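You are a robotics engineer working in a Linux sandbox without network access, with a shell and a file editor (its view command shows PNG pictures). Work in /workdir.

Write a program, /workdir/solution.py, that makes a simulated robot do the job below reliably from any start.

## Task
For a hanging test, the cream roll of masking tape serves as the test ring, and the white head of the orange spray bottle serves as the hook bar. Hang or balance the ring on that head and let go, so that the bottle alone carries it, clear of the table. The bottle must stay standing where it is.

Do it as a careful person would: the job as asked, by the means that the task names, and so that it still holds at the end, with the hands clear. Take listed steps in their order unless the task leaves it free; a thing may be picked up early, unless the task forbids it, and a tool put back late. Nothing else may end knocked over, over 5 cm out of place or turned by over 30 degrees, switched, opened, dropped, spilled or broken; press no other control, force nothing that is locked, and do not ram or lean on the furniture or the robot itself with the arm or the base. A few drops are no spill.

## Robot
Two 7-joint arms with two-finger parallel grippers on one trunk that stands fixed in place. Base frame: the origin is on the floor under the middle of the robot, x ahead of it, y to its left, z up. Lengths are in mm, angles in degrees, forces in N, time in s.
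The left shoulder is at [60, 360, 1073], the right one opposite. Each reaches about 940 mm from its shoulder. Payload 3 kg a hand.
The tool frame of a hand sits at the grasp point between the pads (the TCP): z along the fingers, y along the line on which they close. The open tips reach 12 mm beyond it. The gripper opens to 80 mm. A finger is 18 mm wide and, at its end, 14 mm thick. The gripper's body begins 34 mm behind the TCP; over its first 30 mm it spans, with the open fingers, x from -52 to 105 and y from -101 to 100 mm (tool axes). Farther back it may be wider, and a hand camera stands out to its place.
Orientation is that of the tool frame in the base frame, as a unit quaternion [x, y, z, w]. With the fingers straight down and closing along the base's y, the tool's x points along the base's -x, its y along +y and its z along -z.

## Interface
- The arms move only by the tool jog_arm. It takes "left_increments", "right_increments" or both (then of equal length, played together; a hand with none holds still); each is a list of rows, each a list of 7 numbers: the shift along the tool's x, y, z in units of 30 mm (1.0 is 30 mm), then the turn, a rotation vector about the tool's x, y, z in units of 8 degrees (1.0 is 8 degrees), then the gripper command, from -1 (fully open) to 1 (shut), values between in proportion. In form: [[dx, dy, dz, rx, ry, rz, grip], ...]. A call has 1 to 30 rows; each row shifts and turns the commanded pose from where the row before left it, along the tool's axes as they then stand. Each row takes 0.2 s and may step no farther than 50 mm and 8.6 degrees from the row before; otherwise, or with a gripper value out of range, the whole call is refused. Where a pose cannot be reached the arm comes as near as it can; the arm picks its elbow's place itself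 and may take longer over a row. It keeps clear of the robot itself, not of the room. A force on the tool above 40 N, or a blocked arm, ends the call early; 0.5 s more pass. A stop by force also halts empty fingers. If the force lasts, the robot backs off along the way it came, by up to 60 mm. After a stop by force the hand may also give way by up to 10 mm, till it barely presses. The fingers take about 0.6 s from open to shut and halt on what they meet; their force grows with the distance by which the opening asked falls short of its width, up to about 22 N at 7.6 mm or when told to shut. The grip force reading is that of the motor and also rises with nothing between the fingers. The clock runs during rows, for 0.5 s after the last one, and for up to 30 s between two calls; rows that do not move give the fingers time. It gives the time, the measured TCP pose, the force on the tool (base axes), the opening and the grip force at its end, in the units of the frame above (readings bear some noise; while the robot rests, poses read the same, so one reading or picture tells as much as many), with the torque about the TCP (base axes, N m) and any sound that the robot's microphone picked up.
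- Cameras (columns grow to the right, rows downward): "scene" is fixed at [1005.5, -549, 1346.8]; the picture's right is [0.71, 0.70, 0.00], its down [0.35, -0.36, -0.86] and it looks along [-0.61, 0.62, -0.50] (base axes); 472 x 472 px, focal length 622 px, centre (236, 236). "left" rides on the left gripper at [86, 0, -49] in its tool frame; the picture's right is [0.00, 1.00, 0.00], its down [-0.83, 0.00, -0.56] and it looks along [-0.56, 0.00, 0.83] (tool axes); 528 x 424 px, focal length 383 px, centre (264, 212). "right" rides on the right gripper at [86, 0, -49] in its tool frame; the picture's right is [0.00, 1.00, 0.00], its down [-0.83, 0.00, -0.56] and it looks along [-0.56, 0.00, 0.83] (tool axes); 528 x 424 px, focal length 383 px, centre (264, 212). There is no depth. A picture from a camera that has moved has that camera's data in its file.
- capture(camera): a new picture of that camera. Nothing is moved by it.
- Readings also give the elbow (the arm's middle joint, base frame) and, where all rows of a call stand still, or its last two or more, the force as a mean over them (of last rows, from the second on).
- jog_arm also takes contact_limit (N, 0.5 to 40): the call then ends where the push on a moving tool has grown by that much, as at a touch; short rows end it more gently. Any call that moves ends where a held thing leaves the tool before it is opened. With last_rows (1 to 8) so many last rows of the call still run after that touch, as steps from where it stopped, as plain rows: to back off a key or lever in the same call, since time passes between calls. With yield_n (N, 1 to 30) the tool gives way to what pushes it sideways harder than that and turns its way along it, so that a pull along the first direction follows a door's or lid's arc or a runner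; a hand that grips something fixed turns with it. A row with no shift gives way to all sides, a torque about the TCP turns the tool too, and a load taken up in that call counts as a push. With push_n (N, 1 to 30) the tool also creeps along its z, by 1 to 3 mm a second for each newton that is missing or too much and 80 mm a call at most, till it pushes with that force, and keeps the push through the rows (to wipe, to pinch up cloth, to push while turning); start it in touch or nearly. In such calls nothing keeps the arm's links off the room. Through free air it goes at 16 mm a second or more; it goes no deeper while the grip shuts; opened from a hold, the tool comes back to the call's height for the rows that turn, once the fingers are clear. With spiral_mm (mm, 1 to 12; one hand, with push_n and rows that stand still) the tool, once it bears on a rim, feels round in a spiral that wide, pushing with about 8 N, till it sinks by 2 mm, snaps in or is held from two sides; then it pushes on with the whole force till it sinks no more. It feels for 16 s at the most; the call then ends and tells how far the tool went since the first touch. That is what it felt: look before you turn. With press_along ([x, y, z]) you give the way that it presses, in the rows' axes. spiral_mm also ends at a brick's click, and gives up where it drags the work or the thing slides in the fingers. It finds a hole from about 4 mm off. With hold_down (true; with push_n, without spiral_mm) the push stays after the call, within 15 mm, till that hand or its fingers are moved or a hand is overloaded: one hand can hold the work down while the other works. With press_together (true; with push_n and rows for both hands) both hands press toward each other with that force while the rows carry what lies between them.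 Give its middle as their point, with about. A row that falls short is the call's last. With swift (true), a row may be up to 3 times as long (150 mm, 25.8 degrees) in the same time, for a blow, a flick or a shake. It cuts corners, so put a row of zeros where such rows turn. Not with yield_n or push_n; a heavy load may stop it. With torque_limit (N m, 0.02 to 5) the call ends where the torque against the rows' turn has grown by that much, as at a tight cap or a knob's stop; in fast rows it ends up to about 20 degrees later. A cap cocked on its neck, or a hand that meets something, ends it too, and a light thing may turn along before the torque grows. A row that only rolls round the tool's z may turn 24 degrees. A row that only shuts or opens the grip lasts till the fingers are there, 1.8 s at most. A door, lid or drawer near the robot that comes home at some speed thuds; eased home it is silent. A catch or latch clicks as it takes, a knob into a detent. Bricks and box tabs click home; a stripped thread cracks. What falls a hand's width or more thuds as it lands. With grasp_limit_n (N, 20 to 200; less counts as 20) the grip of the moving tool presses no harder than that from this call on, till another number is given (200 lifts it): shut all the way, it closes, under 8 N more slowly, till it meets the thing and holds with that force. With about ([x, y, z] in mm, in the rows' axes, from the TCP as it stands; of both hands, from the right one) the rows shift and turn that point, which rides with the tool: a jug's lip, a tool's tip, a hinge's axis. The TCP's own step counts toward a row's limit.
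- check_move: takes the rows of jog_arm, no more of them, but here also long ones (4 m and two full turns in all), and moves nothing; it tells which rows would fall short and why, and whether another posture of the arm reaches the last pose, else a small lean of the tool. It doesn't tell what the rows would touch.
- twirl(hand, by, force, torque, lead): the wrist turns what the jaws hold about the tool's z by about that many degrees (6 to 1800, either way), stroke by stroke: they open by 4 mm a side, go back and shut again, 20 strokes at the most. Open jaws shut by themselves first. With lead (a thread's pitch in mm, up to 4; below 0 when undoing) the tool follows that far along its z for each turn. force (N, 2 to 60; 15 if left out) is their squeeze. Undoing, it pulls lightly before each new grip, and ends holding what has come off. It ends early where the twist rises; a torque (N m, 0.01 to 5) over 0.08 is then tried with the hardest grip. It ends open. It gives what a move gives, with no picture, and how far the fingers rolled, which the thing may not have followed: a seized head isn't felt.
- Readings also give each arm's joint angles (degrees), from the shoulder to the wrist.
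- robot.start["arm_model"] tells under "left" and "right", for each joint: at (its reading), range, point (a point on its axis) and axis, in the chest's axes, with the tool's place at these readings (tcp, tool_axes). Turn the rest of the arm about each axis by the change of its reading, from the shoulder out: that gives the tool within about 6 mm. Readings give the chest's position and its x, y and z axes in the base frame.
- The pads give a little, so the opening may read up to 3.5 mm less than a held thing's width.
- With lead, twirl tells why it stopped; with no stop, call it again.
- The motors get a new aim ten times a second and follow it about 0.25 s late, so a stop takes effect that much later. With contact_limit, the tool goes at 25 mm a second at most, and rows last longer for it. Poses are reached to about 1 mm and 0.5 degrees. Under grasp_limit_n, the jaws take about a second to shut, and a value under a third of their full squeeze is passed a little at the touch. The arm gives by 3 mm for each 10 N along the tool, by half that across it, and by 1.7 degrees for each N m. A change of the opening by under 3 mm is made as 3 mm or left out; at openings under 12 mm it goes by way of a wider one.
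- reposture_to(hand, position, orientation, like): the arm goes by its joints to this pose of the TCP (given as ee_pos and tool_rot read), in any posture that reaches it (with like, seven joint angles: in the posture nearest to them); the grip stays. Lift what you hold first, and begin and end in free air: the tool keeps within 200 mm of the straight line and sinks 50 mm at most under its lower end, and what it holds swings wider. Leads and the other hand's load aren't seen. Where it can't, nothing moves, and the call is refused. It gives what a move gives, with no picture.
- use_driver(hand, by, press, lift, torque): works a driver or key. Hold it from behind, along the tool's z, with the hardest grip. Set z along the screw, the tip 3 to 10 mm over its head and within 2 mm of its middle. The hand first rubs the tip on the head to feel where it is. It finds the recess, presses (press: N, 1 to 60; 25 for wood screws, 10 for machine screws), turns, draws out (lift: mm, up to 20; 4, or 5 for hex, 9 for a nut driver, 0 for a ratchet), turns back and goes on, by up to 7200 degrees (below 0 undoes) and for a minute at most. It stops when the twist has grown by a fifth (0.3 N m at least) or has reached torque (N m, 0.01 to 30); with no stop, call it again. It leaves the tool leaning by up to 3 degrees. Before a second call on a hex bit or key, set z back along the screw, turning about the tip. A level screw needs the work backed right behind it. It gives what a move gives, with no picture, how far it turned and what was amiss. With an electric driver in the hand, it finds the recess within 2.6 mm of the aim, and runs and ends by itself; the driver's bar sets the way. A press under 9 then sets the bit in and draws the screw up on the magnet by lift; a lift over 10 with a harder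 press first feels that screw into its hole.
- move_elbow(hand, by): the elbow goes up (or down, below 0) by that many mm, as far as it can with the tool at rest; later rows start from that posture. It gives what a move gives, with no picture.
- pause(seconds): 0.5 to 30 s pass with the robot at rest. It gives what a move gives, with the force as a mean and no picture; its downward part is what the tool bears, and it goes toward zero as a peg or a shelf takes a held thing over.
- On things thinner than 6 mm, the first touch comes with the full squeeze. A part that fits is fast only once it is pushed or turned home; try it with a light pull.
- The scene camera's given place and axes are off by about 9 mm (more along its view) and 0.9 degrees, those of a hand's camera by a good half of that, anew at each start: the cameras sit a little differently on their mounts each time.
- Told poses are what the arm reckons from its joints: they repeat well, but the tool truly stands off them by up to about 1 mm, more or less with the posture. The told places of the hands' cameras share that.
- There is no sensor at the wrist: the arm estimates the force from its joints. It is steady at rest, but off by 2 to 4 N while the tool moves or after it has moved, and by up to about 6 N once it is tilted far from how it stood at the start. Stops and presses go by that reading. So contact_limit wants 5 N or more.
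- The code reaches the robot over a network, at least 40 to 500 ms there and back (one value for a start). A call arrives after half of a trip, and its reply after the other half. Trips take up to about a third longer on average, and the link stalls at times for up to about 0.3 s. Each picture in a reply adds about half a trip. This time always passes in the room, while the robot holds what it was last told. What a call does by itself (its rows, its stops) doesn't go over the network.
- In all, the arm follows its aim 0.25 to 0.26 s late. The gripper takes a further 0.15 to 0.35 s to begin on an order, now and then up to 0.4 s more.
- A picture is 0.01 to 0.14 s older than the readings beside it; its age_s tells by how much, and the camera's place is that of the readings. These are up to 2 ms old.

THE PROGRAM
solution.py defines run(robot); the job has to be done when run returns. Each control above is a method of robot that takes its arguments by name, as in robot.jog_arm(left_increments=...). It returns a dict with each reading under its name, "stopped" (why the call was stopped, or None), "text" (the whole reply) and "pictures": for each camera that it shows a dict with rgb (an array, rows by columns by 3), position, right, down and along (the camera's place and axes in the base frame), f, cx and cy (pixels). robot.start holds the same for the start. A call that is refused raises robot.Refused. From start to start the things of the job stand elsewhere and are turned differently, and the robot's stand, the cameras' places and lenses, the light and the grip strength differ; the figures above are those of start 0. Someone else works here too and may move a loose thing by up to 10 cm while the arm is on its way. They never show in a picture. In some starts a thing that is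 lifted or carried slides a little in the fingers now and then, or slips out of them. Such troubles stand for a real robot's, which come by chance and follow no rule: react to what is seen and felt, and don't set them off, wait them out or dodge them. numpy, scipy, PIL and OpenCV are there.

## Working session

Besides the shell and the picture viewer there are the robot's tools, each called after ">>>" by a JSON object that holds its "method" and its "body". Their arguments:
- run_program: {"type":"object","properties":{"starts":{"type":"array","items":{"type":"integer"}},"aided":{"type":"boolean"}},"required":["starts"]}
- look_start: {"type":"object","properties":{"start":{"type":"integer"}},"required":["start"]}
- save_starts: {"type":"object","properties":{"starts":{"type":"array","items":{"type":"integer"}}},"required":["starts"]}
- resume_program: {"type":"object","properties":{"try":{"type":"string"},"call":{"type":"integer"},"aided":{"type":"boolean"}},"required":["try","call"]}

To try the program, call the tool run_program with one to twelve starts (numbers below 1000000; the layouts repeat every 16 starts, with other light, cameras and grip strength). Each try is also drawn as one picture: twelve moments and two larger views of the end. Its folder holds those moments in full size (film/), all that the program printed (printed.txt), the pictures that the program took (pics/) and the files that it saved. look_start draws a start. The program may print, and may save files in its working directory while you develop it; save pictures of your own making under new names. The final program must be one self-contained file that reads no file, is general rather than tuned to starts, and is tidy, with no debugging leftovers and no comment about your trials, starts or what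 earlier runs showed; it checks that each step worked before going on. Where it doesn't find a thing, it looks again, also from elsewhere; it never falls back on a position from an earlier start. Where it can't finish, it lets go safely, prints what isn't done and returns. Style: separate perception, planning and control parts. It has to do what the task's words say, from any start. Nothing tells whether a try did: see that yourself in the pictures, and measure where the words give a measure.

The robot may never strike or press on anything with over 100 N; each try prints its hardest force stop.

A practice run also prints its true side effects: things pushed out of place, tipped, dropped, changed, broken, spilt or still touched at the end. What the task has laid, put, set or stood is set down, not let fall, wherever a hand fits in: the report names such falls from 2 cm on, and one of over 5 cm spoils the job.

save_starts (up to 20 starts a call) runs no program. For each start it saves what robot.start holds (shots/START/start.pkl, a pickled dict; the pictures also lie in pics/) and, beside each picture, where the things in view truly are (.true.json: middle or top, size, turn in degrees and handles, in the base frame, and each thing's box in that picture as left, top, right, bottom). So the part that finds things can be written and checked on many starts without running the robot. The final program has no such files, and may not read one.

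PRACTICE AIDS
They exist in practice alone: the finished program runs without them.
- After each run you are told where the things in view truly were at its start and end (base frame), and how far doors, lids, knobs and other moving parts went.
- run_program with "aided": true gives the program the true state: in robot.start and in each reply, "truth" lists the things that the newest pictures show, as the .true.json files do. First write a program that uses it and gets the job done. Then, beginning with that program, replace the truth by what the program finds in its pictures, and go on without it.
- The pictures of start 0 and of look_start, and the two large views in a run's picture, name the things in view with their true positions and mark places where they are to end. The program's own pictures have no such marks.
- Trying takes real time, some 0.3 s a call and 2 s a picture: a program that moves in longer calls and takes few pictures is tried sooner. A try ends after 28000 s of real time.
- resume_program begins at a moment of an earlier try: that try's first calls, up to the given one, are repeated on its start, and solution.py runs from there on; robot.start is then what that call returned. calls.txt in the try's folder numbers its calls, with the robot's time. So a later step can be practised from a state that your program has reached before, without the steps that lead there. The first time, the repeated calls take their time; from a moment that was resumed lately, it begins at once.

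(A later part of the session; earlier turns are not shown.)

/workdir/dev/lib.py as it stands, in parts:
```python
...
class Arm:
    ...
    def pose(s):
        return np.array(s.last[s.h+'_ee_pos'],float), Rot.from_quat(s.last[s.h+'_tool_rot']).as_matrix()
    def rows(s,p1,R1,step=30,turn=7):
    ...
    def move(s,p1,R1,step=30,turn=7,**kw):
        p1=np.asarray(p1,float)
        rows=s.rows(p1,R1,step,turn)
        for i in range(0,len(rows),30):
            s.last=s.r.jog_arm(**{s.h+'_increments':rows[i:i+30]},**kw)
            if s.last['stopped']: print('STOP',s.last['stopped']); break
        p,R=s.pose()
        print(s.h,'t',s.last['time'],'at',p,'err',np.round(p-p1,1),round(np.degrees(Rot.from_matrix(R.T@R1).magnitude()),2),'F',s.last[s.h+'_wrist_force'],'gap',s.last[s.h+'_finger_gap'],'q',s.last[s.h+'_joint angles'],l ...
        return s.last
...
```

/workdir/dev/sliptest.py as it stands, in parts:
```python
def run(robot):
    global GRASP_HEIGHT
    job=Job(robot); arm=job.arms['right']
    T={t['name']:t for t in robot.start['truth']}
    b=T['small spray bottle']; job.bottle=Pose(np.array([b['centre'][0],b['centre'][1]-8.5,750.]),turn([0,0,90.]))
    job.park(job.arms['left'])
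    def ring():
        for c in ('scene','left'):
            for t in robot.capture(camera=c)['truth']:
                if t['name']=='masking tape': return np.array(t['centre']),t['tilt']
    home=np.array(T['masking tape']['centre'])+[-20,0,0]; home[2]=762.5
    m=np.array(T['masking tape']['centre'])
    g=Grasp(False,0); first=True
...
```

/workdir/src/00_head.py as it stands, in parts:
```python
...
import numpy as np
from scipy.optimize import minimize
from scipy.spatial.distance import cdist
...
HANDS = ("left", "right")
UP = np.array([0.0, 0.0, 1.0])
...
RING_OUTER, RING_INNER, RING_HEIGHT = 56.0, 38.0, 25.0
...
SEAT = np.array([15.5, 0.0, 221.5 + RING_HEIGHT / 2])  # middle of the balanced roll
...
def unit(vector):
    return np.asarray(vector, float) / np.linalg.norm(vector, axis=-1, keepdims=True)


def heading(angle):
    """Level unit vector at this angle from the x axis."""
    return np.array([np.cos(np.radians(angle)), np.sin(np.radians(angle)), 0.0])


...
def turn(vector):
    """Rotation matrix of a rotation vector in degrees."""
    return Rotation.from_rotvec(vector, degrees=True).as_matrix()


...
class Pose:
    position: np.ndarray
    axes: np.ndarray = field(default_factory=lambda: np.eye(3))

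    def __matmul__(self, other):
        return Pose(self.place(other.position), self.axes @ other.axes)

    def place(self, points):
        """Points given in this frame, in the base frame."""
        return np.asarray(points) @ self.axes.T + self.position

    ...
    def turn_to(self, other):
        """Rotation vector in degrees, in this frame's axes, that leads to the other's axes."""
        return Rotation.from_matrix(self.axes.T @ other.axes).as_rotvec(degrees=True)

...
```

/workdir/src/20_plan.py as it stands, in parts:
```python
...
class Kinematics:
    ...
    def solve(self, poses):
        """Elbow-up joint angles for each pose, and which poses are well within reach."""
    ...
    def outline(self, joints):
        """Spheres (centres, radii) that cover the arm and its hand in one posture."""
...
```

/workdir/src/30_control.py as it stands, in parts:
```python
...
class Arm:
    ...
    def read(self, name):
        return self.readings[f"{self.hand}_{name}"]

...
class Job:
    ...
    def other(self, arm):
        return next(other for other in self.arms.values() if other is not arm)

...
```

View /workdir/dev/a.png

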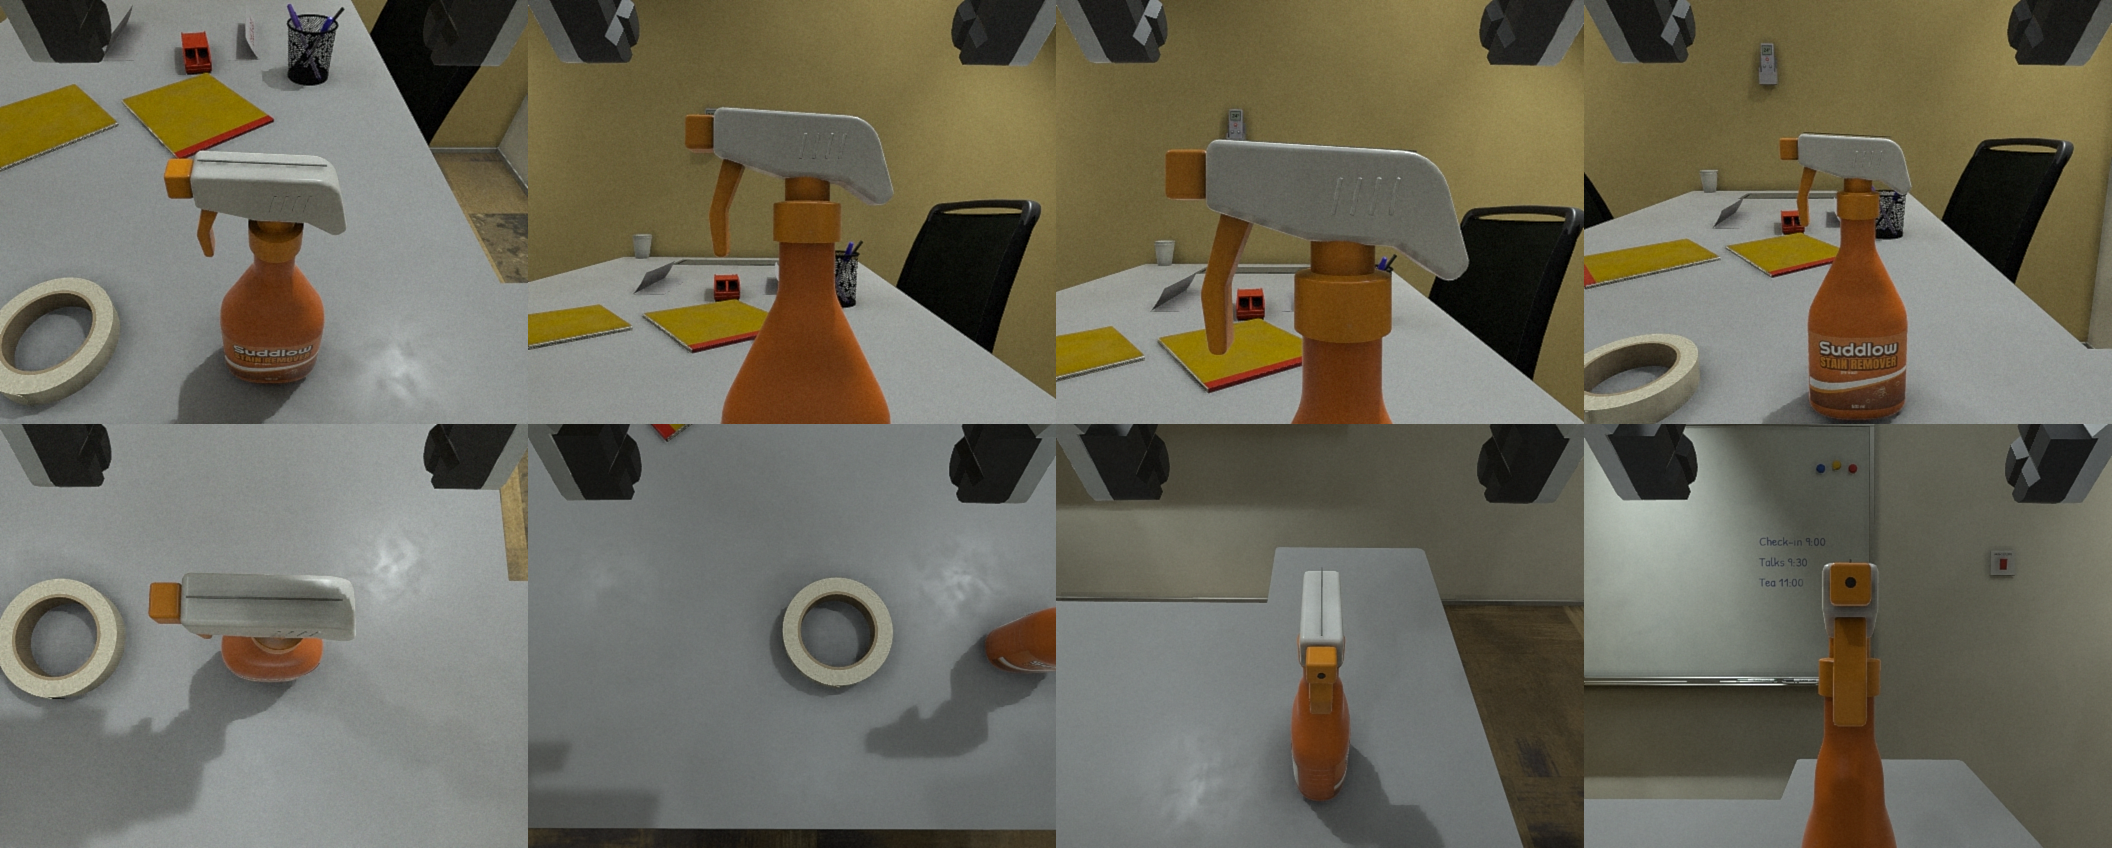

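```bash
cd /workdir && sed -i 's/^from scipy.optimize import minimize$/from scipy.ndimage import map_coordinates\nfrom scipy.spatial import ConvexHull/' src/00_head.py && cat > src/10_perception.py <<'EOF'
# ---------------------------------------------------------------- perception

# A picture is read as three tones: brightness, yellowness and redness. These
# weights turn the change of the tones across an edge into about 1 or more.
OUT_OF_ORANGE = np.array([0.0, 0.0, -5.0])
OUT_OF_CREAM = np.array([0.0, -11.0, 0.0])
INTO_SHADE = np.array([-7.0, 0.0, 0.0])


class Solid:
    """A convex body round the given points."""

    def __init__(self, points):
        hull = ConvexHull(points)
        self.corners = hull.points[hull.vertices]
        self.faces = np.unique(hull.equations.round(5), axis=0)

    def entry(self, eye, points):
        """Where the rays from `eye` to the points enter, as shares of their length; infinite for a miss."""
        closing = (points - eye) @ self.faces[:, :3].T
        shares = -(self.faces[:, :3] @ eye + self.faces[:, 3]) / np.where(closing == 0.0, 1e-9, closing)
        enter = np.where(closing < 0.0, shares, 0.0).max(axis=1)
        leave = np.where(closing >= 0.0, shares, np.inf).min(axis=1)
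        return np.where(enter < leave, enter, np.inf)

    def silhouette(self, view, pose):
        """Points on the outline, about 3 px apart, and the way that it runs there: clockwise."""
        pixels = view.project(pose.place(self.corners))
        order = cv2.convexHull(pixels.astype(np.float32), returnPoints=False)[:, 0]
        order = np.r_[order, order[0]]
        reached = np.r_[0.0, np.cumsum(np.linalg.norm(np.diff(pixels[order], axis=0), axis=1))]
        stops = np.linspace(0.0, reached[-1], int(np.clip(reached[-1] / 3.0, 8, 200)), endpoint=False)
        pieces = np.searchsorted(reached, stops, side="right") - 1
        ways = np.diff(self.corners[order], axis=0)[pieces]
        shares = (stops - reached[pieces]) / np.diff(reached)[pieces]
        return self.corners[order[pieces]] + shares[:, None] * ways, unit(ways)


def box(xs, ys, zs):
    return Solid(list(itertools.product(xs, ys, zs)))


def prism(profile, half_width):
    """A solid of constant width with this (x, z) profile."""
    return Solid([(x, y, z) for x, z in profile for y in (-half_width, half_width)])


def loft(*sections):
    """An upright solid through ellipses (z, half axis along x, half axis along y)."""
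    return Solid([heading(angle) * [a, b, 0.0] + z * UP for z, a, b in sections for angle in range(0, 360, 10)])


RING_HULL = loft((-RING_HEIGHT / 2, RING_OUTER, RING_OUTER), (RING_HEIGHT / 2, RING_OUTER, RING_OUTER))
HEAD = prism([(44, 225), (44, 203), (-37, 181), (-42, 186), (-33, 215), (-24, 222)], 12.3)
ORANGE_PARTS = (
    loft((0, 35, 22), (8, 40, 26), (75, 40, 26), (85, 39, 25), (107, 28.5, 20), (135, 15.5, 14)),  # body
    loft((130, 13.3, 13.3), (165, 13.3, 13.3)),                                                   # neck
    loft((162.5, 16, 16), (183, 16, 16)),                                                         # cap
    loft((180, 10.7, 10.7), (198, 10.7, 10.7)),                                                   # stem
    box((44, 57.5), (-8.2, 8.2), (206, 222.5)),                                                   # nozzle
    prism([(29, 203), (40, 203), (46.5, 175), (38, 175)], 7.0),                                   # trigger
    prism([(38, 176), (46.5, 176), (44.5, 156), (37.5, 156)], 7.0),                               # its tip
)
SEAM = np.linspace([-18.0, 0.0, 222.6], [40.0, 0.0, 225.2], 24)  # dark line along the top of the head


def hand_screens(tool, gap, with_palm=True):
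    """The (solid, pose) pairs with which a hand blocks a camera's view."""
    solids = [box((-11, 11), (side * (gap / 2 - 2), side * (gap / 2 + 26)), (-34, 14)) for side in (-1, 1)]
    if with_palm:
        solids += [box((-34, 34), (-103, 103), (-200, -34)), box((62, 107), (-22, 22), (-78, -30))]
    return [(solid, tool) for solid in solids]


class View:
    """One picture with its camera, and the screens that are known to stand in the way."""

    def __init__(self, picture, screens=()):
        axes = np.column_stack([picture["right"], picture["down"], picture["along"]])
        self.camera = Pose(np.array(picture["position"], float), Rotation.from_matrix(axes).as_matrix())
        self.focal, self.centre = picture["f"], np.array([picture["cx"], picture["cy"]]) - 0.5
        self.size = np.array(picture["rgb"].shape[1::-1])
        red, green, blue = np.log(cv2.GaussianBlur(picture["rgb"].astype(np.float32), (0, 0), 0.7) + 8.0).transpose(2, 0, 1)
        self.tones = np.dstack([(red + green + blue) / 3, (red + green) / 2 - blue, red - green])
        self.screens = list(screens)

    def project(self, points):
        local = self.camera.local(points)
        return self.centre + self.focal * local[..., :2] / np.maximum(local[..., 2:], 1.0)

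    def ray(self, pixels):
        """Directions through these pixels, scaled to a depth of 1."""
        flat = (np.asarray(pixels) - self.centre) / self.focal
        return flat @ self.camera.axes[:, :2].T + self.camera.axes[:, 2]

    def shows(self, points, screens=()):
        """Which points lie in the picture with nothing known in front of them."""
        pixels = self.project(points)
        seen = np.all((pixels > 2) & (pixels < self.size - 3), axis=1)
        for solid, pose in [*self.screens, *screens]:
            seen &= solid.entry(pose.local(self.camera.position), pose.local(points)) > 1.0
        return seen

    def sample(self, pixels):
        """The tones at an array of pixels."""
        flat = pixels.reshape(len(pixels), -1, 2).astype(np.float32)
        tones = cv2.remap(self.tones, flat, None, cv2.INTER_LINEAR, borderMode=cv2.BORDER_REPLICATE)
        return tones.reshape(*pixels.shape[:-1], 3)

    def steps(self, pixels, normals, weights, width):
        """How strongly each edge shows at each of its trial pixels (edges x trials x 2)."""
        across = width * normals[:, None]
        return np.einsum("ntc,nc->nt", self.sample(pixels + across) - self.sample(pixels - across), weights)


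def ring_edges(view, pose):
    """The roll's edges as (points, ways, tone weights) in its frame; an edge is crossed to its left."""
    eye = pose.local(view.camera.position)
    top = np.sign(eye[2]) * RING_HEIGHT / 2 * UP
    spokes = np.array([heading(angle) for angle in range(0, 360, 4)])
    clockwise = np.cross(spokes, unit(top))

    def through_hole(points, level):
        crossing = eye + (points - eye) * (level[2] - eye[2]) / (points[:, 2:] - eye[2])
        return np.linalg.norm(crossing[:, :2], axis=1) < RING_INNER - 2.0

    upper, lower = RING_INNER * spokes + top, RING_INNER * spokes - top
    near, far = spokes @ eye > RING_OUTER + 20.0, spokes @ eye < RING_INNER - 20.0
    return [(*RING_HULL.silhouette(view, pose), OUT_OF_CREAM),
            ((RING_OUTER * spokes + top)[near], clockwise[near], INTO_SHADE),
            ((upper + spokes)[far], -clockwise[far], INTO_SHADE / 2),
            (upper[through_hole(upper, -top)], -clockwise[through_hole(upper, -top)], OUT_OF_CREAM),
            (lower[through_hole(lower, top)], -clockwise[through_hole(lower, top)], OUT_OF_CREAM / 2)]


def bottle_edges(view, pose):
    """The bottle's edges: where orange meets any other colour, and both sides of the head's seam."""
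    eye = pose.local(view.camera.position)
    edges = []
    for part in ORANGE_PARTS:
        points, ways = part.silhouette(view, pose)
        head = HEAD.entry(eye, points)
        orange = np.min([other.entry(eye, points) for other in ORANGE_PARTS if other is not part], axis=0)
        shown = (head > 0.999) & (orange >= head)
        edges.append((points[shown], ways[shown], OUT_OF_ORANGE))
    points, ways = HEAD.silhouette(view, pose)
    orange = np.min([part.entry(eye, points) for part in ORANGE_PARTS], axis=0)
    shown = (orange > 1.002) & np.isfinite(orange)
    edges.append((points[shown], ways[shown], -OUT_OF_ORANGE))
    half_width = np.linalg.norm(eye - SEAM[0]) / view.focal
    if half_width < 1.2 and eye[2] > SEAM[0, 2] + 50.0:
        for side in (-1, 1):
            ways = np.tile(side * unit(SEAM[-1] - SEAM[0]), (len(SEAM), 1))
            edges.append((SEAM - [0.0, side * half_width, 0.0], ways, INTO_SHADE))
    return edges


@dataclass(frozen=True, eq=False)
class Fit:
    """A thing's pose as one picture shows it."""
    pose: Pose
    view: View
    found: np.ndarray  # points of its edges (own frame) that the picture bears out
    missed: int        # how many others should have shown

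    @property
    def support(self):
        return len(self.found) / max(1, len(self.found) + self.missed)


def visible_edges(view, edges_of, pose, screens):
    """Points (own frame), pixels, normals in the picture and tone weights of the edges in sight."""
    edges = edges_of(view, pose)
    points, ways = (np.vstack([edge[item] for edge in edges]) for item in (0, 1))
    weights = np.vstack([np.tile(edge[2], (len(edge[0]), 1)) for edge in edges])
    seen = view.shows(pose.place(points), screens)
    pixels = view.project(pose.place(points[seen]))
    ahead = view.project(pose.place(points[seen] + 0.1 * ways[seen])) - pixels
    return points[seen], pixels, unit(ahead[:, ::-1] * [1, -1] + 1e-9), weights[seen]


def fit_edges(view, edges_of, guess, spread, reach, screens=()):
    """Fit a thing's edges to the picture, starting up to `reach` mm across the view from `guess`.

    `spread` is how far the guess may be off: along x, y, z and in turns about them.
    """
    def moved(change):
        return Pose(guess.position + change[:3], turn(change[3:]) @ guess.axes)

    points, pixels, normals, weights = visible_edges(view, edges_of, guess, screens)
    if len(points) < 20:
        return Fit(guess, view, points[:0], len(points))
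    scale = view.camera.local(guess.place(points.mean(axis=0)))[2] / view.focal
    ticks = np.arange(-np.ceil(reach / scale / 2), np.ceil(reach / scale / 2) + 1) * 2.0
    shifts = np.array(list(itertools.product(ticks, ticks)))
    votes = np.clip(view.steps(pixels[:, None] + shifts, normals, weights, 2.5), -0.3, 1.0).sum(axis=0)
    change = np.r_[view.camera.axes[:, :2] @ shifts[np.argmax(votes)] * scale, np.zeros(3)]

    prior = np.diag(np.asarray(spread, float) ** -2)
    for window in (6.0, 5.0, 4.0, 3.0, 2.5, 2.5):
        points, pixels, normals, weights = visible_edges(view, edges_of, moved(change), screens)
        if len(points) < 20:
            return Fit(guess, view, points[:0], len(points))
        offsets, strengths = locate_steps(view, pixels, normals, weights, window)
        slopes = np.column_stack([np.sum((view.project(moved(change + nudge).place(points)) - pixels) * normals, axis=1)
                                  for nudge in 0.01 * np.eye(6)]) / 0.01
        step = np.zeros(6)
        for tolerance in window * np.array([0.6, 0.4, 0.3, 0.3]):
            trust = np.clip(strengths, 0.0, 1.0) ** 2 / (1.0 + ((offsets - slopes @ step) / tolerance) ** 2) ** 2
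            step = np.linalg.solve(slopes.T @ (trust[:, None] * slopes) + prior, slopes.T @ (trust * offsets) - prior @ change)
        change = change + step
    found = (strengths > 0.5) & (np.abs(offsets - slopes @ step) < 1.3)
    return Fit(moved(change), view, points[found], int(np.sum(~found)))


def locate_steps(view, pixels, normals, weights, window):
    """For each edge pixel, how far along its normal the picture's step lies, and how strong it is."""
    offsets = np.arange(-window, window + 0.01, 0.25)
    trials = pixels[:, None] + offsets[:, None] * normals[:, None]
    along = normals[:, None, ::-1] * [1, -1]
    steps = np.mean([view.steps(trials + side * along, normals, weights, 1.25) for side in (-1, 0, 1)], axis=0)
    peaks = np.zeros_like(steps)
    peaks[:, 1:-1] = steps[:, 1:-1] * (steps[:, 1:-1] >= np.maximum(steps[:, :-2], steps[:, 2:]))
    best = np.argmax(np.minimum(peaks, 1.0) + 0.1 * peaks - 0.3 * np.abs(offsets) / window, axis=1)
    return offsets[best], peaks[np.arange(len(best)), best]
EOF
cat > dev/pl.py <<'EOF'
import pickle,glob,json,sys,numpy as np,cv2,time
src=open('/workdir/src/00_head.py').read()+open('/workdir/src/10_perception.py').read()
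exec(compile(src,'perc','exec'),globals())
np.set_printoptions(precision=1,suppress=True,linewidth=200)
def bottle_truth(T):
    b=T['small spray bottle']; yaw=b['yaw']+180
    return Pose(np.array([*b['centre'][:2],750.])-8.5*heading(yaw),turn([0,0,yaw]))
def tool(read,h): return Pose(np.array(read[h+'_ee_pos']),Rotation.from_quat(read[h+'_tool_rot']).as_matrix())
def mkview(pic,cam,read):
    sc=[]
    for h in HANDS: sc+=hand_screens(tool(read,h),read[h+'_finger_gap'],h!=cam)
    v=View(pic,sc); v.rgb=pic['rgb']; return v
def draw(view,items,zoom=3,box=None,gain=1.5):
    allp=[]; im=cv2.resize(np.clip(view.rgb*gain,0,255).astype(np.uint8),None,fx=zoom,fy=zoom,interpolation=cv2.INTER_CUBIC)
    for edges_of,pose,screens in items:
        pts,px,n,w=visible_edges(view,edges_of,pose,screens)
        if not len(pts): continue
        off,s=locate_steps(view,px,n,w,2.5); allp.append(px)
        for p,nn,o,ss in zip(px,n,off,s):
            q=((p+.5)*zoom-.5); ok=ss>.5 and abs(o)<1.3
            cv2.circle(im,tuple(np.round(q).astype(int)),1,(0,255,0) if ok else (255,0,255),-1)
    if box and allp:
        a=np.vstack(allp); c=((a.min(0)+a.max(0))/2*zoom).astype(int); h=max(box//2,int(np.ptp(a,axis=0).max()*zoom/2)+10)
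        im=cv2.copyMakeBorder(im,h,h,h,h,0)[c[1]:c[1]+2*h,c[0]:c[0]+2*h]
        im=cv2.resize(im,(box,box),interpolation=cv2.INTER_AREA)
    elif box: im=cv2.resize(im,(box,box))
    return im
def sheet(ims,n,out='/workdir/dev/a.png'):
    ims=list(ims)
    while len(ims)%n: ims.append(np.zeros_like(ims[0]))
    cv2.imwrite(out,np.vstack([np.hstack(ims[i:i+n]) for i in range(0,len(ims),n)])[...,::-1])
def label(im,t):
    im=np.ascontiguousarray(im); cv2.putText(im,t,(3,14),0,0.45,(0,255,255)); return im
EOF
cat > dev/t1.py <<'EOF'
exec(open('/workdir/dev/pl.py').read())
P=pickle.load(open('runs/002_start0/pics.pkl','rb'))
B=Pose(np.array([685,-200.5,750.]),turn([0,0,90]))
ims=[]
for n,p in P:
    v=View(p); v.rgb=p['rgb']
    t=time.time()
    if n=='ring':
        f=fit_edges(v,ring_edges,Pose(np.array([700,0,762.5])),[15,15,15,1,1,1],15); e=ring_edges; print(n,f.pose.position,f.support)
    else:
        f=fit_edges(v,bottle_edges,B,[15,15,15,1,1,5],15); e=bottle_edges
        print(n,B.local(f.pose.place(SEAT))-SEAT,B.turn_to(f.pose),round(f.support,2),len(f.found),round(time.time()-t,2))
    ims.append(label(draw(v,[(e,f.pose,())],3,640)[::-1,::-1],n))
sheet(ims,3)
EOF
python3 dev/t1.py
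```

```text
obl [ 0.4 -1.5  5.6] [ 1.  -0.7 -0.8] 0.67 191 0.09
side [0.7 3.  3.4] [ 0.1 -0.2  1.2] 0.7 185 0.06
side2 [-0.6  4.7  3.9] [-1.1 -0.8  1.7] 0.53 162 0.08
side3 [1.6 5.3 4.3] [ 0.  -0.4  0.8] 0.75 210 0.04
top [-0.5 -2.5  6.3] [-0.8 -1.2 -0.3] 0.73 137 0.04
ring [698.9   1.2 769.6] 0.8015873015873016
frontobl [4.7 0.3 5. ] [-0.3 -0.  -0.1] 0.82 145 0.03
front [-0.2  0.4 -0. ] [-0.1 -1.5  0.5] 0.7 140 0.04
```

View /workdir/dev/a.png

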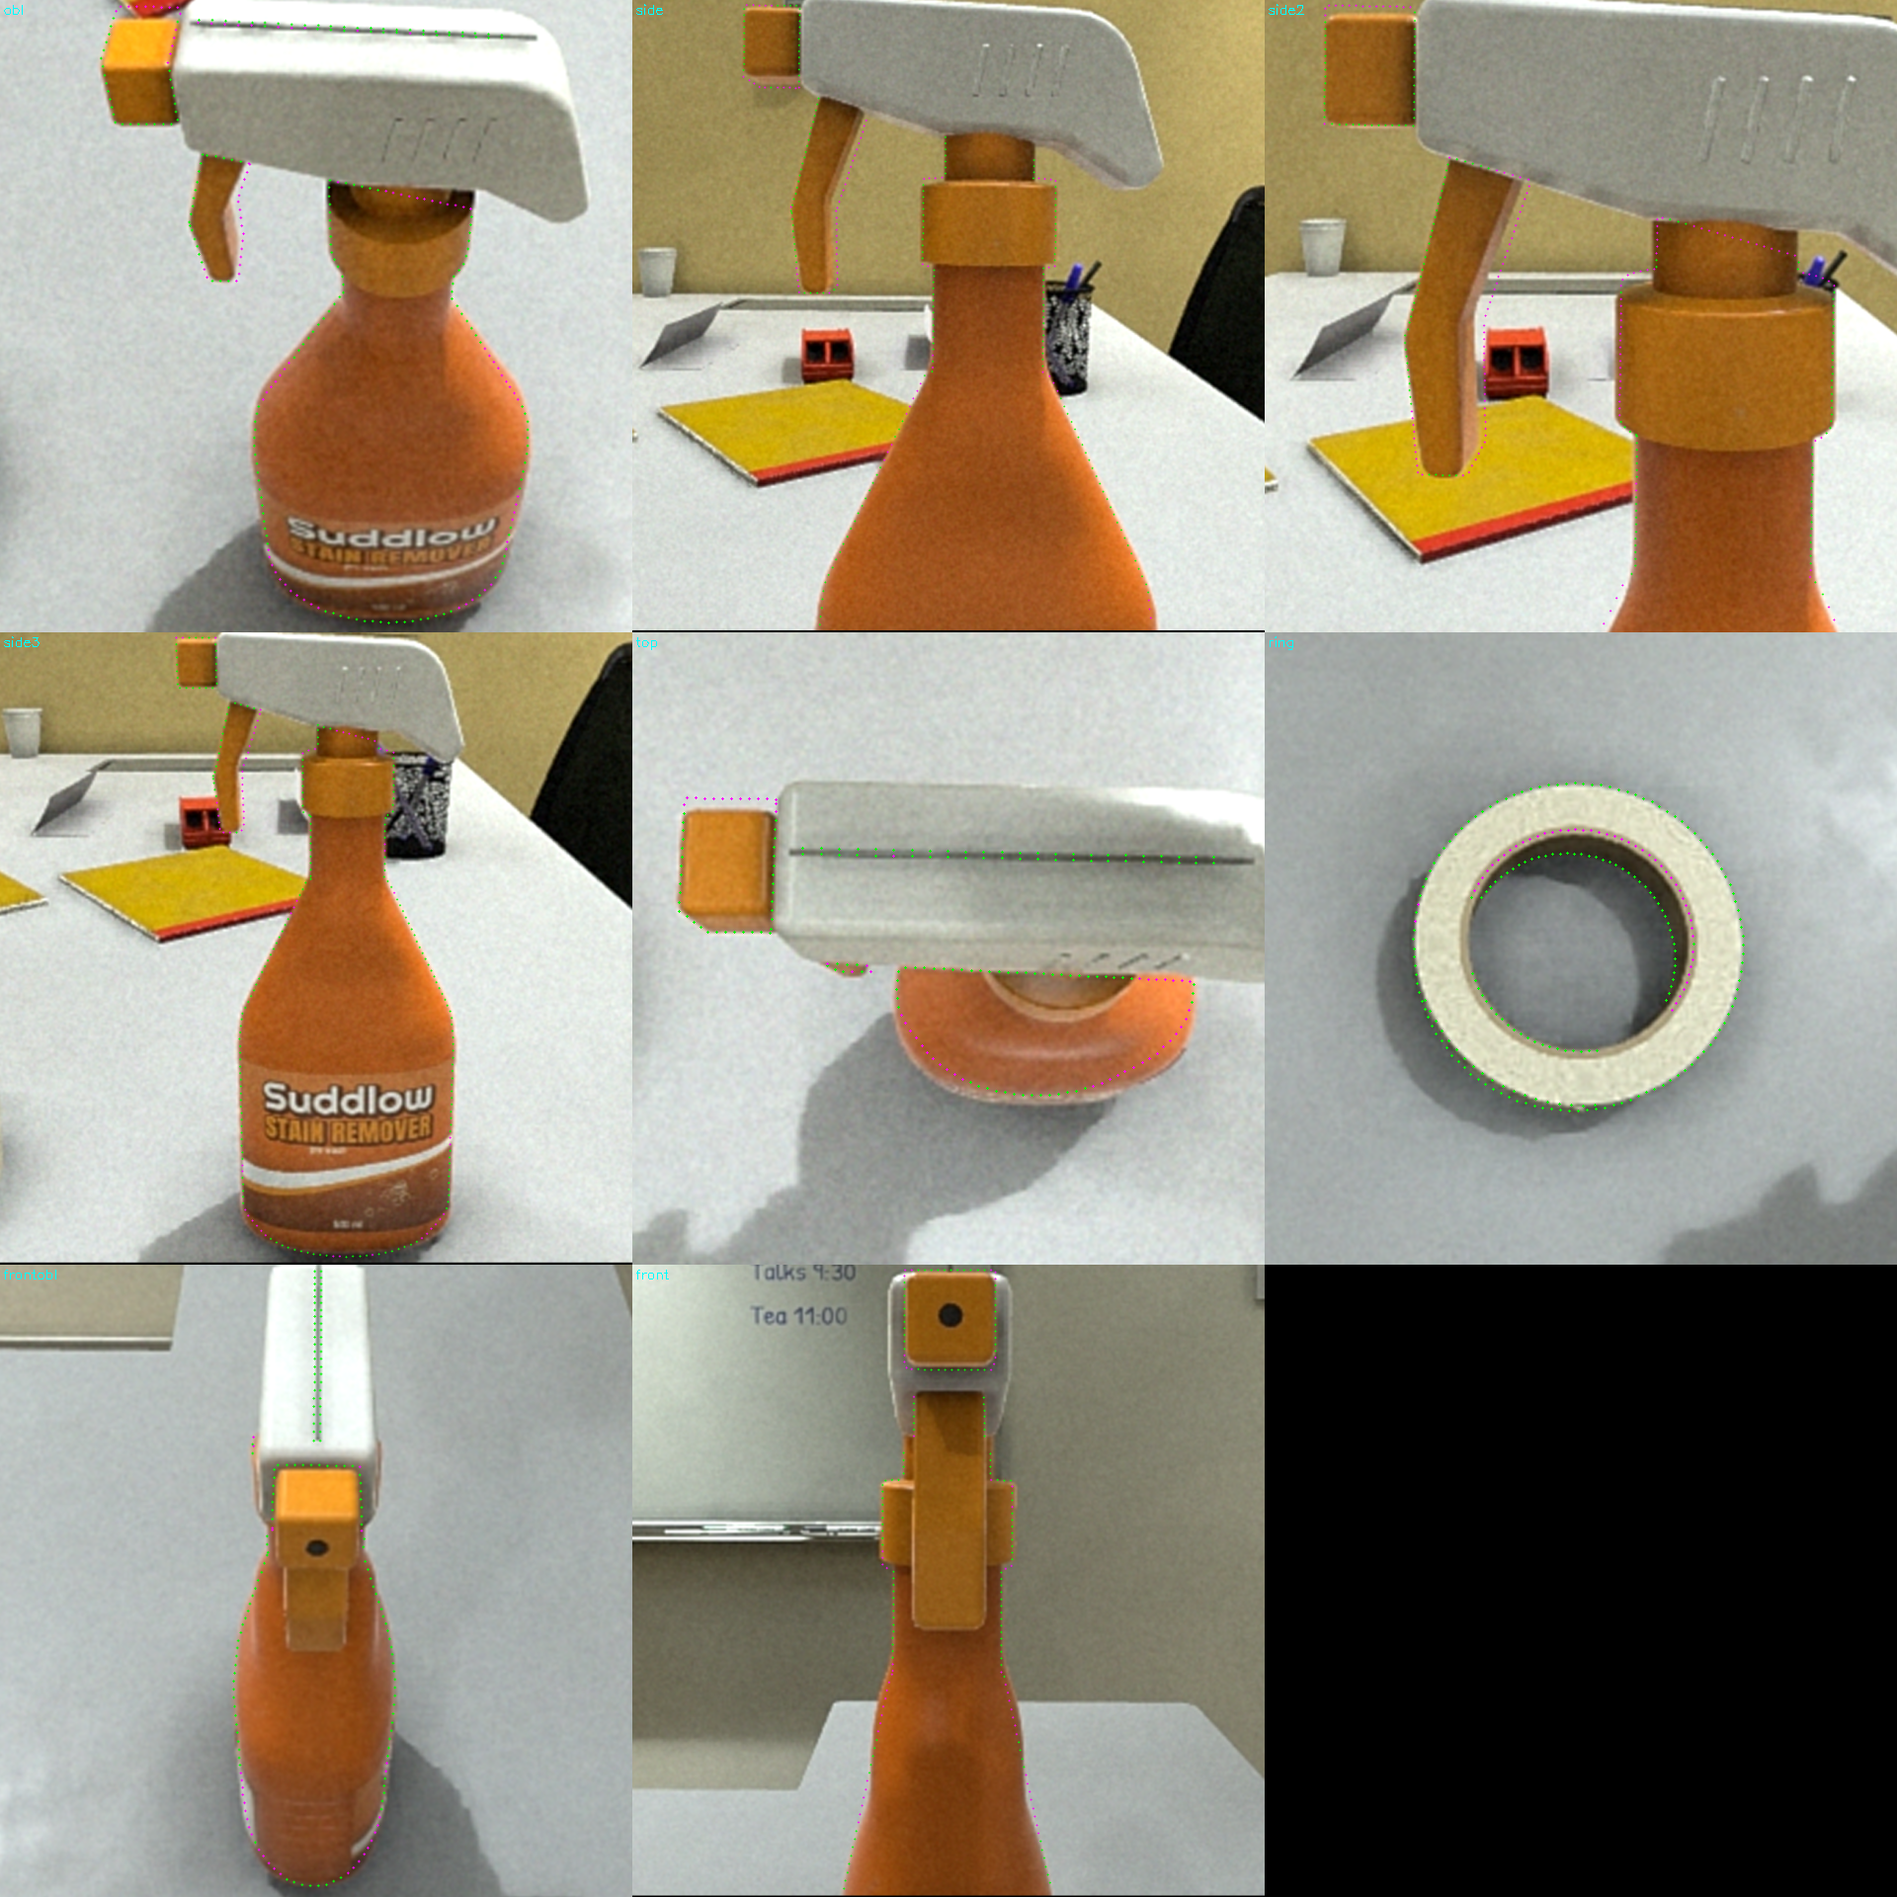

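```bash
cd /workdir && python3 - <<'EOF'
s=open('src/10_perception.py').read()
a=s.index('def loft('); b=s.index('def hand_screens')
s=s[:a]+'''def loft(*sections):
    """An upright solid through ovals (z, half length, half width); longer ones are squarer."""
    spokes = np.array([heading(angle) for angle in range(0, 360, 8)])
    return Solid(np.vstack([np.sign(spokes) * np.abs(spokes) ** (b / a) ** 0.5 * [a, b, 0.0] + z * UP
                            for z, a, b in sections]))


RING_HULL = loft((-RING_HEIGHT / 2, RING_OUTER, RING_OUTER), (RING_HEIGHT / 2, RING_OUTER, RING_OUTER))
WHITE_PARTS = (
    prism([(44, 224), (44, 205), (5, 195), (-16, 193), (-24, 222)], 12.3),                        # head
    prism([(-16, 193), (-37, 181), (-41, 186), (-32, 216), (-24, 222)], 12.3),                    # its tail
)
ORANGE_PARTS = (
    loft((0, 35, 22), (8, 40, 26), (75, 40, 26), (85, 39, 25), (107, 28.5, 20), (135, 15.5, 14)),  # body
    loft((130, 13.3, 13.3), (165, 13.3, 13.3)),                                                   # neck
    loft((162.5, 16, 16), (183, 16, 16)),                                                         # cap
    loft((180, 10.7, 10.7), (198, 10.7, 10.7)),                                                   # stem
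    box((44, 57.5), (-8.2, 8.2), (206, 222.5)),                                                   # nozzle
    prism([(29, 203), (40, 203), (46.5, 175), (38, 175)], 7.0),                                   # trigger
    prism([(38, 176), (46.5, 176), (44.5, 156), (37.5, 156)], 7.0),                               # its tip
)
SEAM = np.linspace([-18.0, 0.0, 222.6], [40.0, 0.0, 225.2], 24)  # dark line along the top of the head


'''+s[b:]
a=s.index('    edges = []\n    for part in ORANGE'); b=s.index('    half_width = np.linalg')
s=s[:a]+'''    parts = ORANGE_PARTS + WHITE_PARTS
    outlines = [part.silhouette(view, pose) for part in parts]
    points, ways = (np.vstack(items) for items in zip(*outlines))
    owners = np.repeat(np.arange(len(parts)), [len(outline[0]) for outline in outlines])
    entries = np.array([np.where(owners == index, np.inf, part.entry(eye, points)) for index, part in enumerate(parts)])
    in_front = entries.min(axis=0) > 0.999
    orange = owners < len(ORANGE_PARTS)
    on_orange = np.isfinite(entries.min(axis=0)) & (entries.argmin(axis=0) < len(ORANGE_PARTS))
    edges = [(points[shown], ways[shown], weights)
             for shown, weights in ((in_front & orange & ~on_orange, OUT_OF_ORANGE),
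                                    (in_front & ~orange & on_orange, -OUT_OF_ORANGE))]
'''+s[b:]
s=s.replace("((upper + spokes)[far], -clockwise[far], INTO_SHADE / 2)","(upper[far], -clockwise[far], INTO_SHADE / 2)")
open('src/10_perception.py','w').write(s)
EOF
cat > dev/refine.py <<'EOF'
exec(open('/workdir/dev/pl.py').read())
from scipy.spatial import cKDTree
M=dict(a0=35,b0=22,a1=40,b1=26,a2=40,b2=26,a3=38,b3=25,a4=28.5,b4=20,a5=15.5,b5=14,neck=13.3,cap=16,capz0=162.5,capz1=182,stem=10.7,
  nu=57.5,nv=7.8,nz0=206,nz1=221.5,t0=30,t1=40,t2=46.5,t3=39,t4=44.5,t5=38.5,tz=156,tv=7,hw=12.3,hf=44,hz0=205,hz1=195,hz2=193,tu=-41,tz0=181,sz0=222.6,sz1=225.2,hz3=224,ex=0.5)
def build(m):
    global ORANGE_PARTS,WHITE_PARTS,SEAM
    g=type('G',(),m)
    def lf(*sections):
        sp=np.array([heading(a) for a in range(0,360,8)])
        return Solid(np.vstack([np.sign(sp)*np.abs(sp)**((b/a)**g.ex)*[a,b,0.]+z*UP for z,a,b in sections]))
    WHITE_PARTS=(prism([(g.hf,g.hz3),(g.hf,g.hz0),(5,g.hz1),(-16,g.hz2),(-24,222)],g.hw),prism([(-16,g.hz2),(g.tu+4,g.tz0),(g.tu,g.tz0+5),(-32,216),(-24,222)],g.hw))
    ORANGE_PARTS=(lf((0,g.a0,g.b0),(8,g.a1,g.b1),(75,g.a2,g.b2),(88,g.a3,g.b3),(107,g.a4,g.b4),(135,g.a5,g.b5)),lf((130,g.neck,g.neck),(165,g.neck,g.neck)),
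      lf((g.capz0,g.cap,g.cap),(g.capz1,g.cap,g.cap)),lf((180,g.stem,g.stem),(198,g.stem,g.stem)),box((43,g.nu),(-g.nv,g.nv),(g.nz0,g.nz1)),
      prism([(g.t0,204),(g.t1,204),(g.t2,175),(g.t3,175)],g.tv),prism([(g.t3,176),(g.t2,176),(g.t4,g.tz),(g.t5,g.tz)],g.tv))
    SEAM=np.linspace([-18.,0,g.sz0],[40.,0,g.sz1],24)
data=[]
B=Pose(np.array([685,-200.5,750.]),turn([0,0,90]))
for n,p in pickle.load(open('runs/002_start0/pics.pkl','rb')):
    if n!='ring': v=View(p); v.rgb=p['rgb']; data.append((v,B,(),1.0))
for s in range(16):
    d=pickle.load(open(f'shots/{s}/start.pkl','rb')); T={t['name']:t for t in json.load(open(f'shots/{s}/pics/000_scene.true.json'))['things']}
    if 'small spray bottle' in T:
        data.append((mkview(d['pictures']['right'],'right',d),bottle_truth(T),(),1.0))
        data.append((mkview(d['pictures']['scene'],'scene',d),bottle_truth(T),(),2.0))
for r in sorted(glob.glob('runs/00[89]_*/log.pkl')):
    for e in pickle.load(open(r,'rb')):
        if e['tag']=='hover' and e['cam']!='scene':
            ring=Pose(np.array(e['truth']['masking tape']['centre']))
            big=loft((-20,64,64),(20,64,64))
            data.append((mkview(e['pic'],e['cam'],e['read']),bottle_truth(e['truth']),[(big,ring)],1.0))
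print(len(data))
keys=list(M); M0=dict(M); build(M)
poses=[fit_edges(v,bottle_edges,b,[8*k,8*k,8*k,.7,.7,2],25,sc).pose for v,b,sc,k in data]
for it in range(5):
    build(M); base=[]
    for (v,b,sc,k),P in zip(data,poses):
        pts,px,n,w=visible_edges(v,bottle_edges,P,sc)
        if len(pts)<30: base.append(None); continue
        off,st=locate_steps(v,px,n,w,4 if it<2 else 3)
        Jp=np.column_stack([np.sum((v.project(Pose(P.position+d[:3],turn(d[3:])@P.axes).place(pts))-px)*n,1) for d in .01*np.eye(6)])/.01
        base.append([px,n,off,np.clip(st,0,1)**2/(1+(off/(2.0 if it<2 else 1.2))**2)**2,Jp,np.zeros((len(px),len(keys)))])
    for j,key in enumerate(keys):
        h=0.05 if key=='ex' else 0.3
        build({**M,key:M[key]+h})
        for (v,b,sc,k),P,B_ in zip(data,poses,base):
            if B_ is None: continue
            _,px2,n2,_=visible_edges(v,bottle_edges,P,())
            d,i=cKDTree(np.c_[px2,5*n2]).query(np.c_[B_[0],5*B_[1]])
            nn=unit(B_[1]+n2[i]); dd=np.sum((px2[i]-B_[0])*nn,1)
            lim=1.5*0.3*v.focal/np.linalg.norm(v.camera.position-P.place([0,0,200]))*(3 if key=='ex' else 1)
            B_[5][:,j]=np.where((d<3)&(abs(dd)<lim),dd,0)/h
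    K=len(keys); N=K+6*len(data); H=np.zeros((N,N)); g=np.zeros(N); tot=0;cnt=0
    for i,((v,b,sc,k),P,B_) in enumerate(zip(data,poses,base)):
        idx=np.r_[np.arange(K),K+6*i+np.arange(6)]
        pr=np.array([4*k,4*k,4*k,.5,.5,.7])**-2.0*4
        H[idx[K:],idx[K:]]+=pr; g[idx[K:]]-=pr*np.r_[P.position-b.position,b.axes@b.turn_to(P)]
        if B_ is None: continue
        J=np.c_[B_[5],B_[4]]; H[np.ix_(idx,idx)]+=J.T@(B_[3][:,None]*J); g[idx]+=J.T@(B_[3]*B_[2]); tot+=np.sum(B_[3]);cnt+=len(B_[3])
    pm=np.array([30. if k=='ex' else 1. for k in keys]); H[np.arange(K),np.arange(K)]+=pm; g[:K]-=pm*np.array([M[k]-M0[k] for k in keys])
    x=np.linalg.solve(H,g)
    M={k:M[k]+x[j] for j,k in enumerate(keys)}
    poses=[Pose(P.position+x[K+6*i:K+6*i+3],turn(x[K+6*i+3:K+6*i+6])@P.axes) for i,P in enumerate(poses)]
    print(it,round(tot/cnt,3),{k:round(float(v),1 if k!='ex' else 2) for k,v in M.items()},flush=True)
print('mean offset',np.mean([b.local(P.place(SEAT))-SEAT for (v,b,sc,k),P in zip(data,poses)],0))
build(M)
sheet([draw(v,[(bottle_edges,P,sc)],3,640)[::-1,::-1] for (v,b,sc,k),P in list(zip(data,poses))[:7]+list(zip(data,poses))[-2:]],3)
EOF
time python3 dev/refine.py
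```

```text
54
0 0.743 {'a0': 34.9, 'b0': 21.1, 'a1': 40.4, 'b1': 25.5, 'a2': 40.4, 'b2': 25.4, 'a3': 38.2, 'b3': 24.2, 'a4': 28.5, 'b4': 20.0, 'a5': 15.0, 'b5': 14.6, 'neck': 13.1, 'cap': 16.0, 'capz0': 164.0, 'capz1': 182.1, 'stem': 10.6, 'nu': 57.0, 'nv': 7.7, 'nz0': 208.2, 'nz1': 222.6, 't0': 30.6, 't1': 39.4, 't2': 46.3, 't3': 39.4, 't4': 42.9, 't5': 38.6, 'tz': 157.6, 'tv': 6.3, 'hw': 12.0, 'hf': 43.2, 'hz0': 204.7, 'hz1': 194.7, 'hz2': 192.6, 'tu': -39.5, 'tz0': 181.3, 'sz0': 223.5, 'sz1': 226.7, 'hz3': 224.5, 'ex': 0.49}
1 0.804 {'a0': 34.7, 'b0': 20.7, 'a1': 40.4, 'b1': 25.3, 'a2': 40.4, 'b2': 25.3, 'a3': 38.3, 'b3': 24.1, 'a4': 28.5, 'b4': 20.0, 'a5': 15.0, 'b5': 14.7, 'neck': 13.0, 'cap': 16.0, 'capz0': 164.5, 'capz1': 182.2, 'stem': 10.6, 'nu': 56.9, 'nv': 7.7, 'nz0': 208.2, 'nz1': 222.8, 't0': 30.6, 't1': 39.3, 't2': 46.2, 't3': 39.4, 't4': 42.9, 't5': 38.6, 'tz': 157.7, 'tv': 6.2, 'hw': 11.9, 'hf': 43.1, 'hz0': 204.3, 'hz1': 194.7, 'hz2': 192.5, 'tu': -39.5, 'tz0': 181.3, 'sz0': 223.7, 'sz1': 226.9, 'hz3': 224.6, 'ex': 0.49}
2 0.704 {'a0': 34.8, 'b0': 20.5, 'a1': 40.5, 'b1': 25.5, 'a2': 40.4, 'b2': 25.4, 'a3': 38.3, 'b3': 24.1, 'a4': 28.5, 'b4': 19.8, 'a5': 15.0, 'b5': 14.7, 'neck': 13.0, 'cap': 16.0, 'capz0': 164.5, 'capz1': 182.2, 'stem': 10.6, 'nu': 56.9, 'nv': 7.7, 'nz0': 208.1, 'nz1': 222.8, 't0': 30.6, 't1': 39.3, 't2': 46.2, 't3': 39.4, 't4': 43.0, 't5': 38.7, 'tz': 157.7, 'tv': 6.1, 'hw': 11.9, 'hf': 43.1, 'hz0': 204.2, 'hz1': 194.7, 'hz2': 192.5, 'tu': -39.6, 'tz0': 181.2, 'sz0': 223.7, 'sz1': 226.9, 'hz3': 224.6, 'ex': 0.49}
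3 0.702 {'a0': 34.9, 'b0': 20.5, 'a1': 40.5, 'b1': 25.6, 'a2': 40.4, 'b2': 25.4, 'a3': 38.3, 'b3': 24.1, 'a4': 28.5, 'b4': 20.0, 'a5': 15.0, 'b5': 14.7, 'neck': 13.0, 'cap': 16.0, 'capz0': 164.6, 'capz1': 182.1, 'stem': 10.6, 'nu': 56.9, 'nv': 7.7, 'nz0': 208.1, 'nz1': 222.8, 't0': 30.6, 't1': 39.3, 't2': 46.2, 't3': 39.4, 't4': 43.0, 't5': 38.7, 'tz': 157.7, 'tv': 6.1, 'hw': 11.9, 'hf': 43.1, 'hz0': 204.2, 'hz1': 194.7, 'hz2': 192.4, 'tu': -39.7, 'tz0': 181.2, 'sz0': 223.7, 'sz1': 226.9, 'hz3': 224.6, 'ex': 0.48}
4 0.701 {'a0': 34.9, 'b0': 20.4, 'a1': 40.5, 'b1': 25.7, 'a2': 40.4, 'b2': 25.4, 'a3': 38.2, 'b3': 24.1, 'a4': 28.5, 'b4': 19.9, 'a5': 15.0, 'b5': 14.7, 'neck': 13.0, 'cap': 16.0, 'capz0': 164.5, 'capz1': 182.1, 'stem': 10.6, 'nu': 56.9, 'nv': 7.6, 'nz0': 208.1, 'nz1': 222.8, 't0': 30.6, 't1': 39.3, 't2': 46.2, 't3': 39.4, 't4': 43.0, 't5': 38.7, 'tz': 157.7, 'tv': 6.0, 'hw': 11.8, 'hf': 43.1, 'hz0': 204.1, 'hz1': 194.7, 'hz2': 192.4, 'tu': -39.8, 'tz0': 181.2, 'sz0': 223.7, 'sz1': 226.9, 'hz3': 224.5, 'ex': 0.48}
mean offset [-0.1 -0.2 -0.5]
real	0m46.381s
user	1m23.930s
sys	0m0.523s
```

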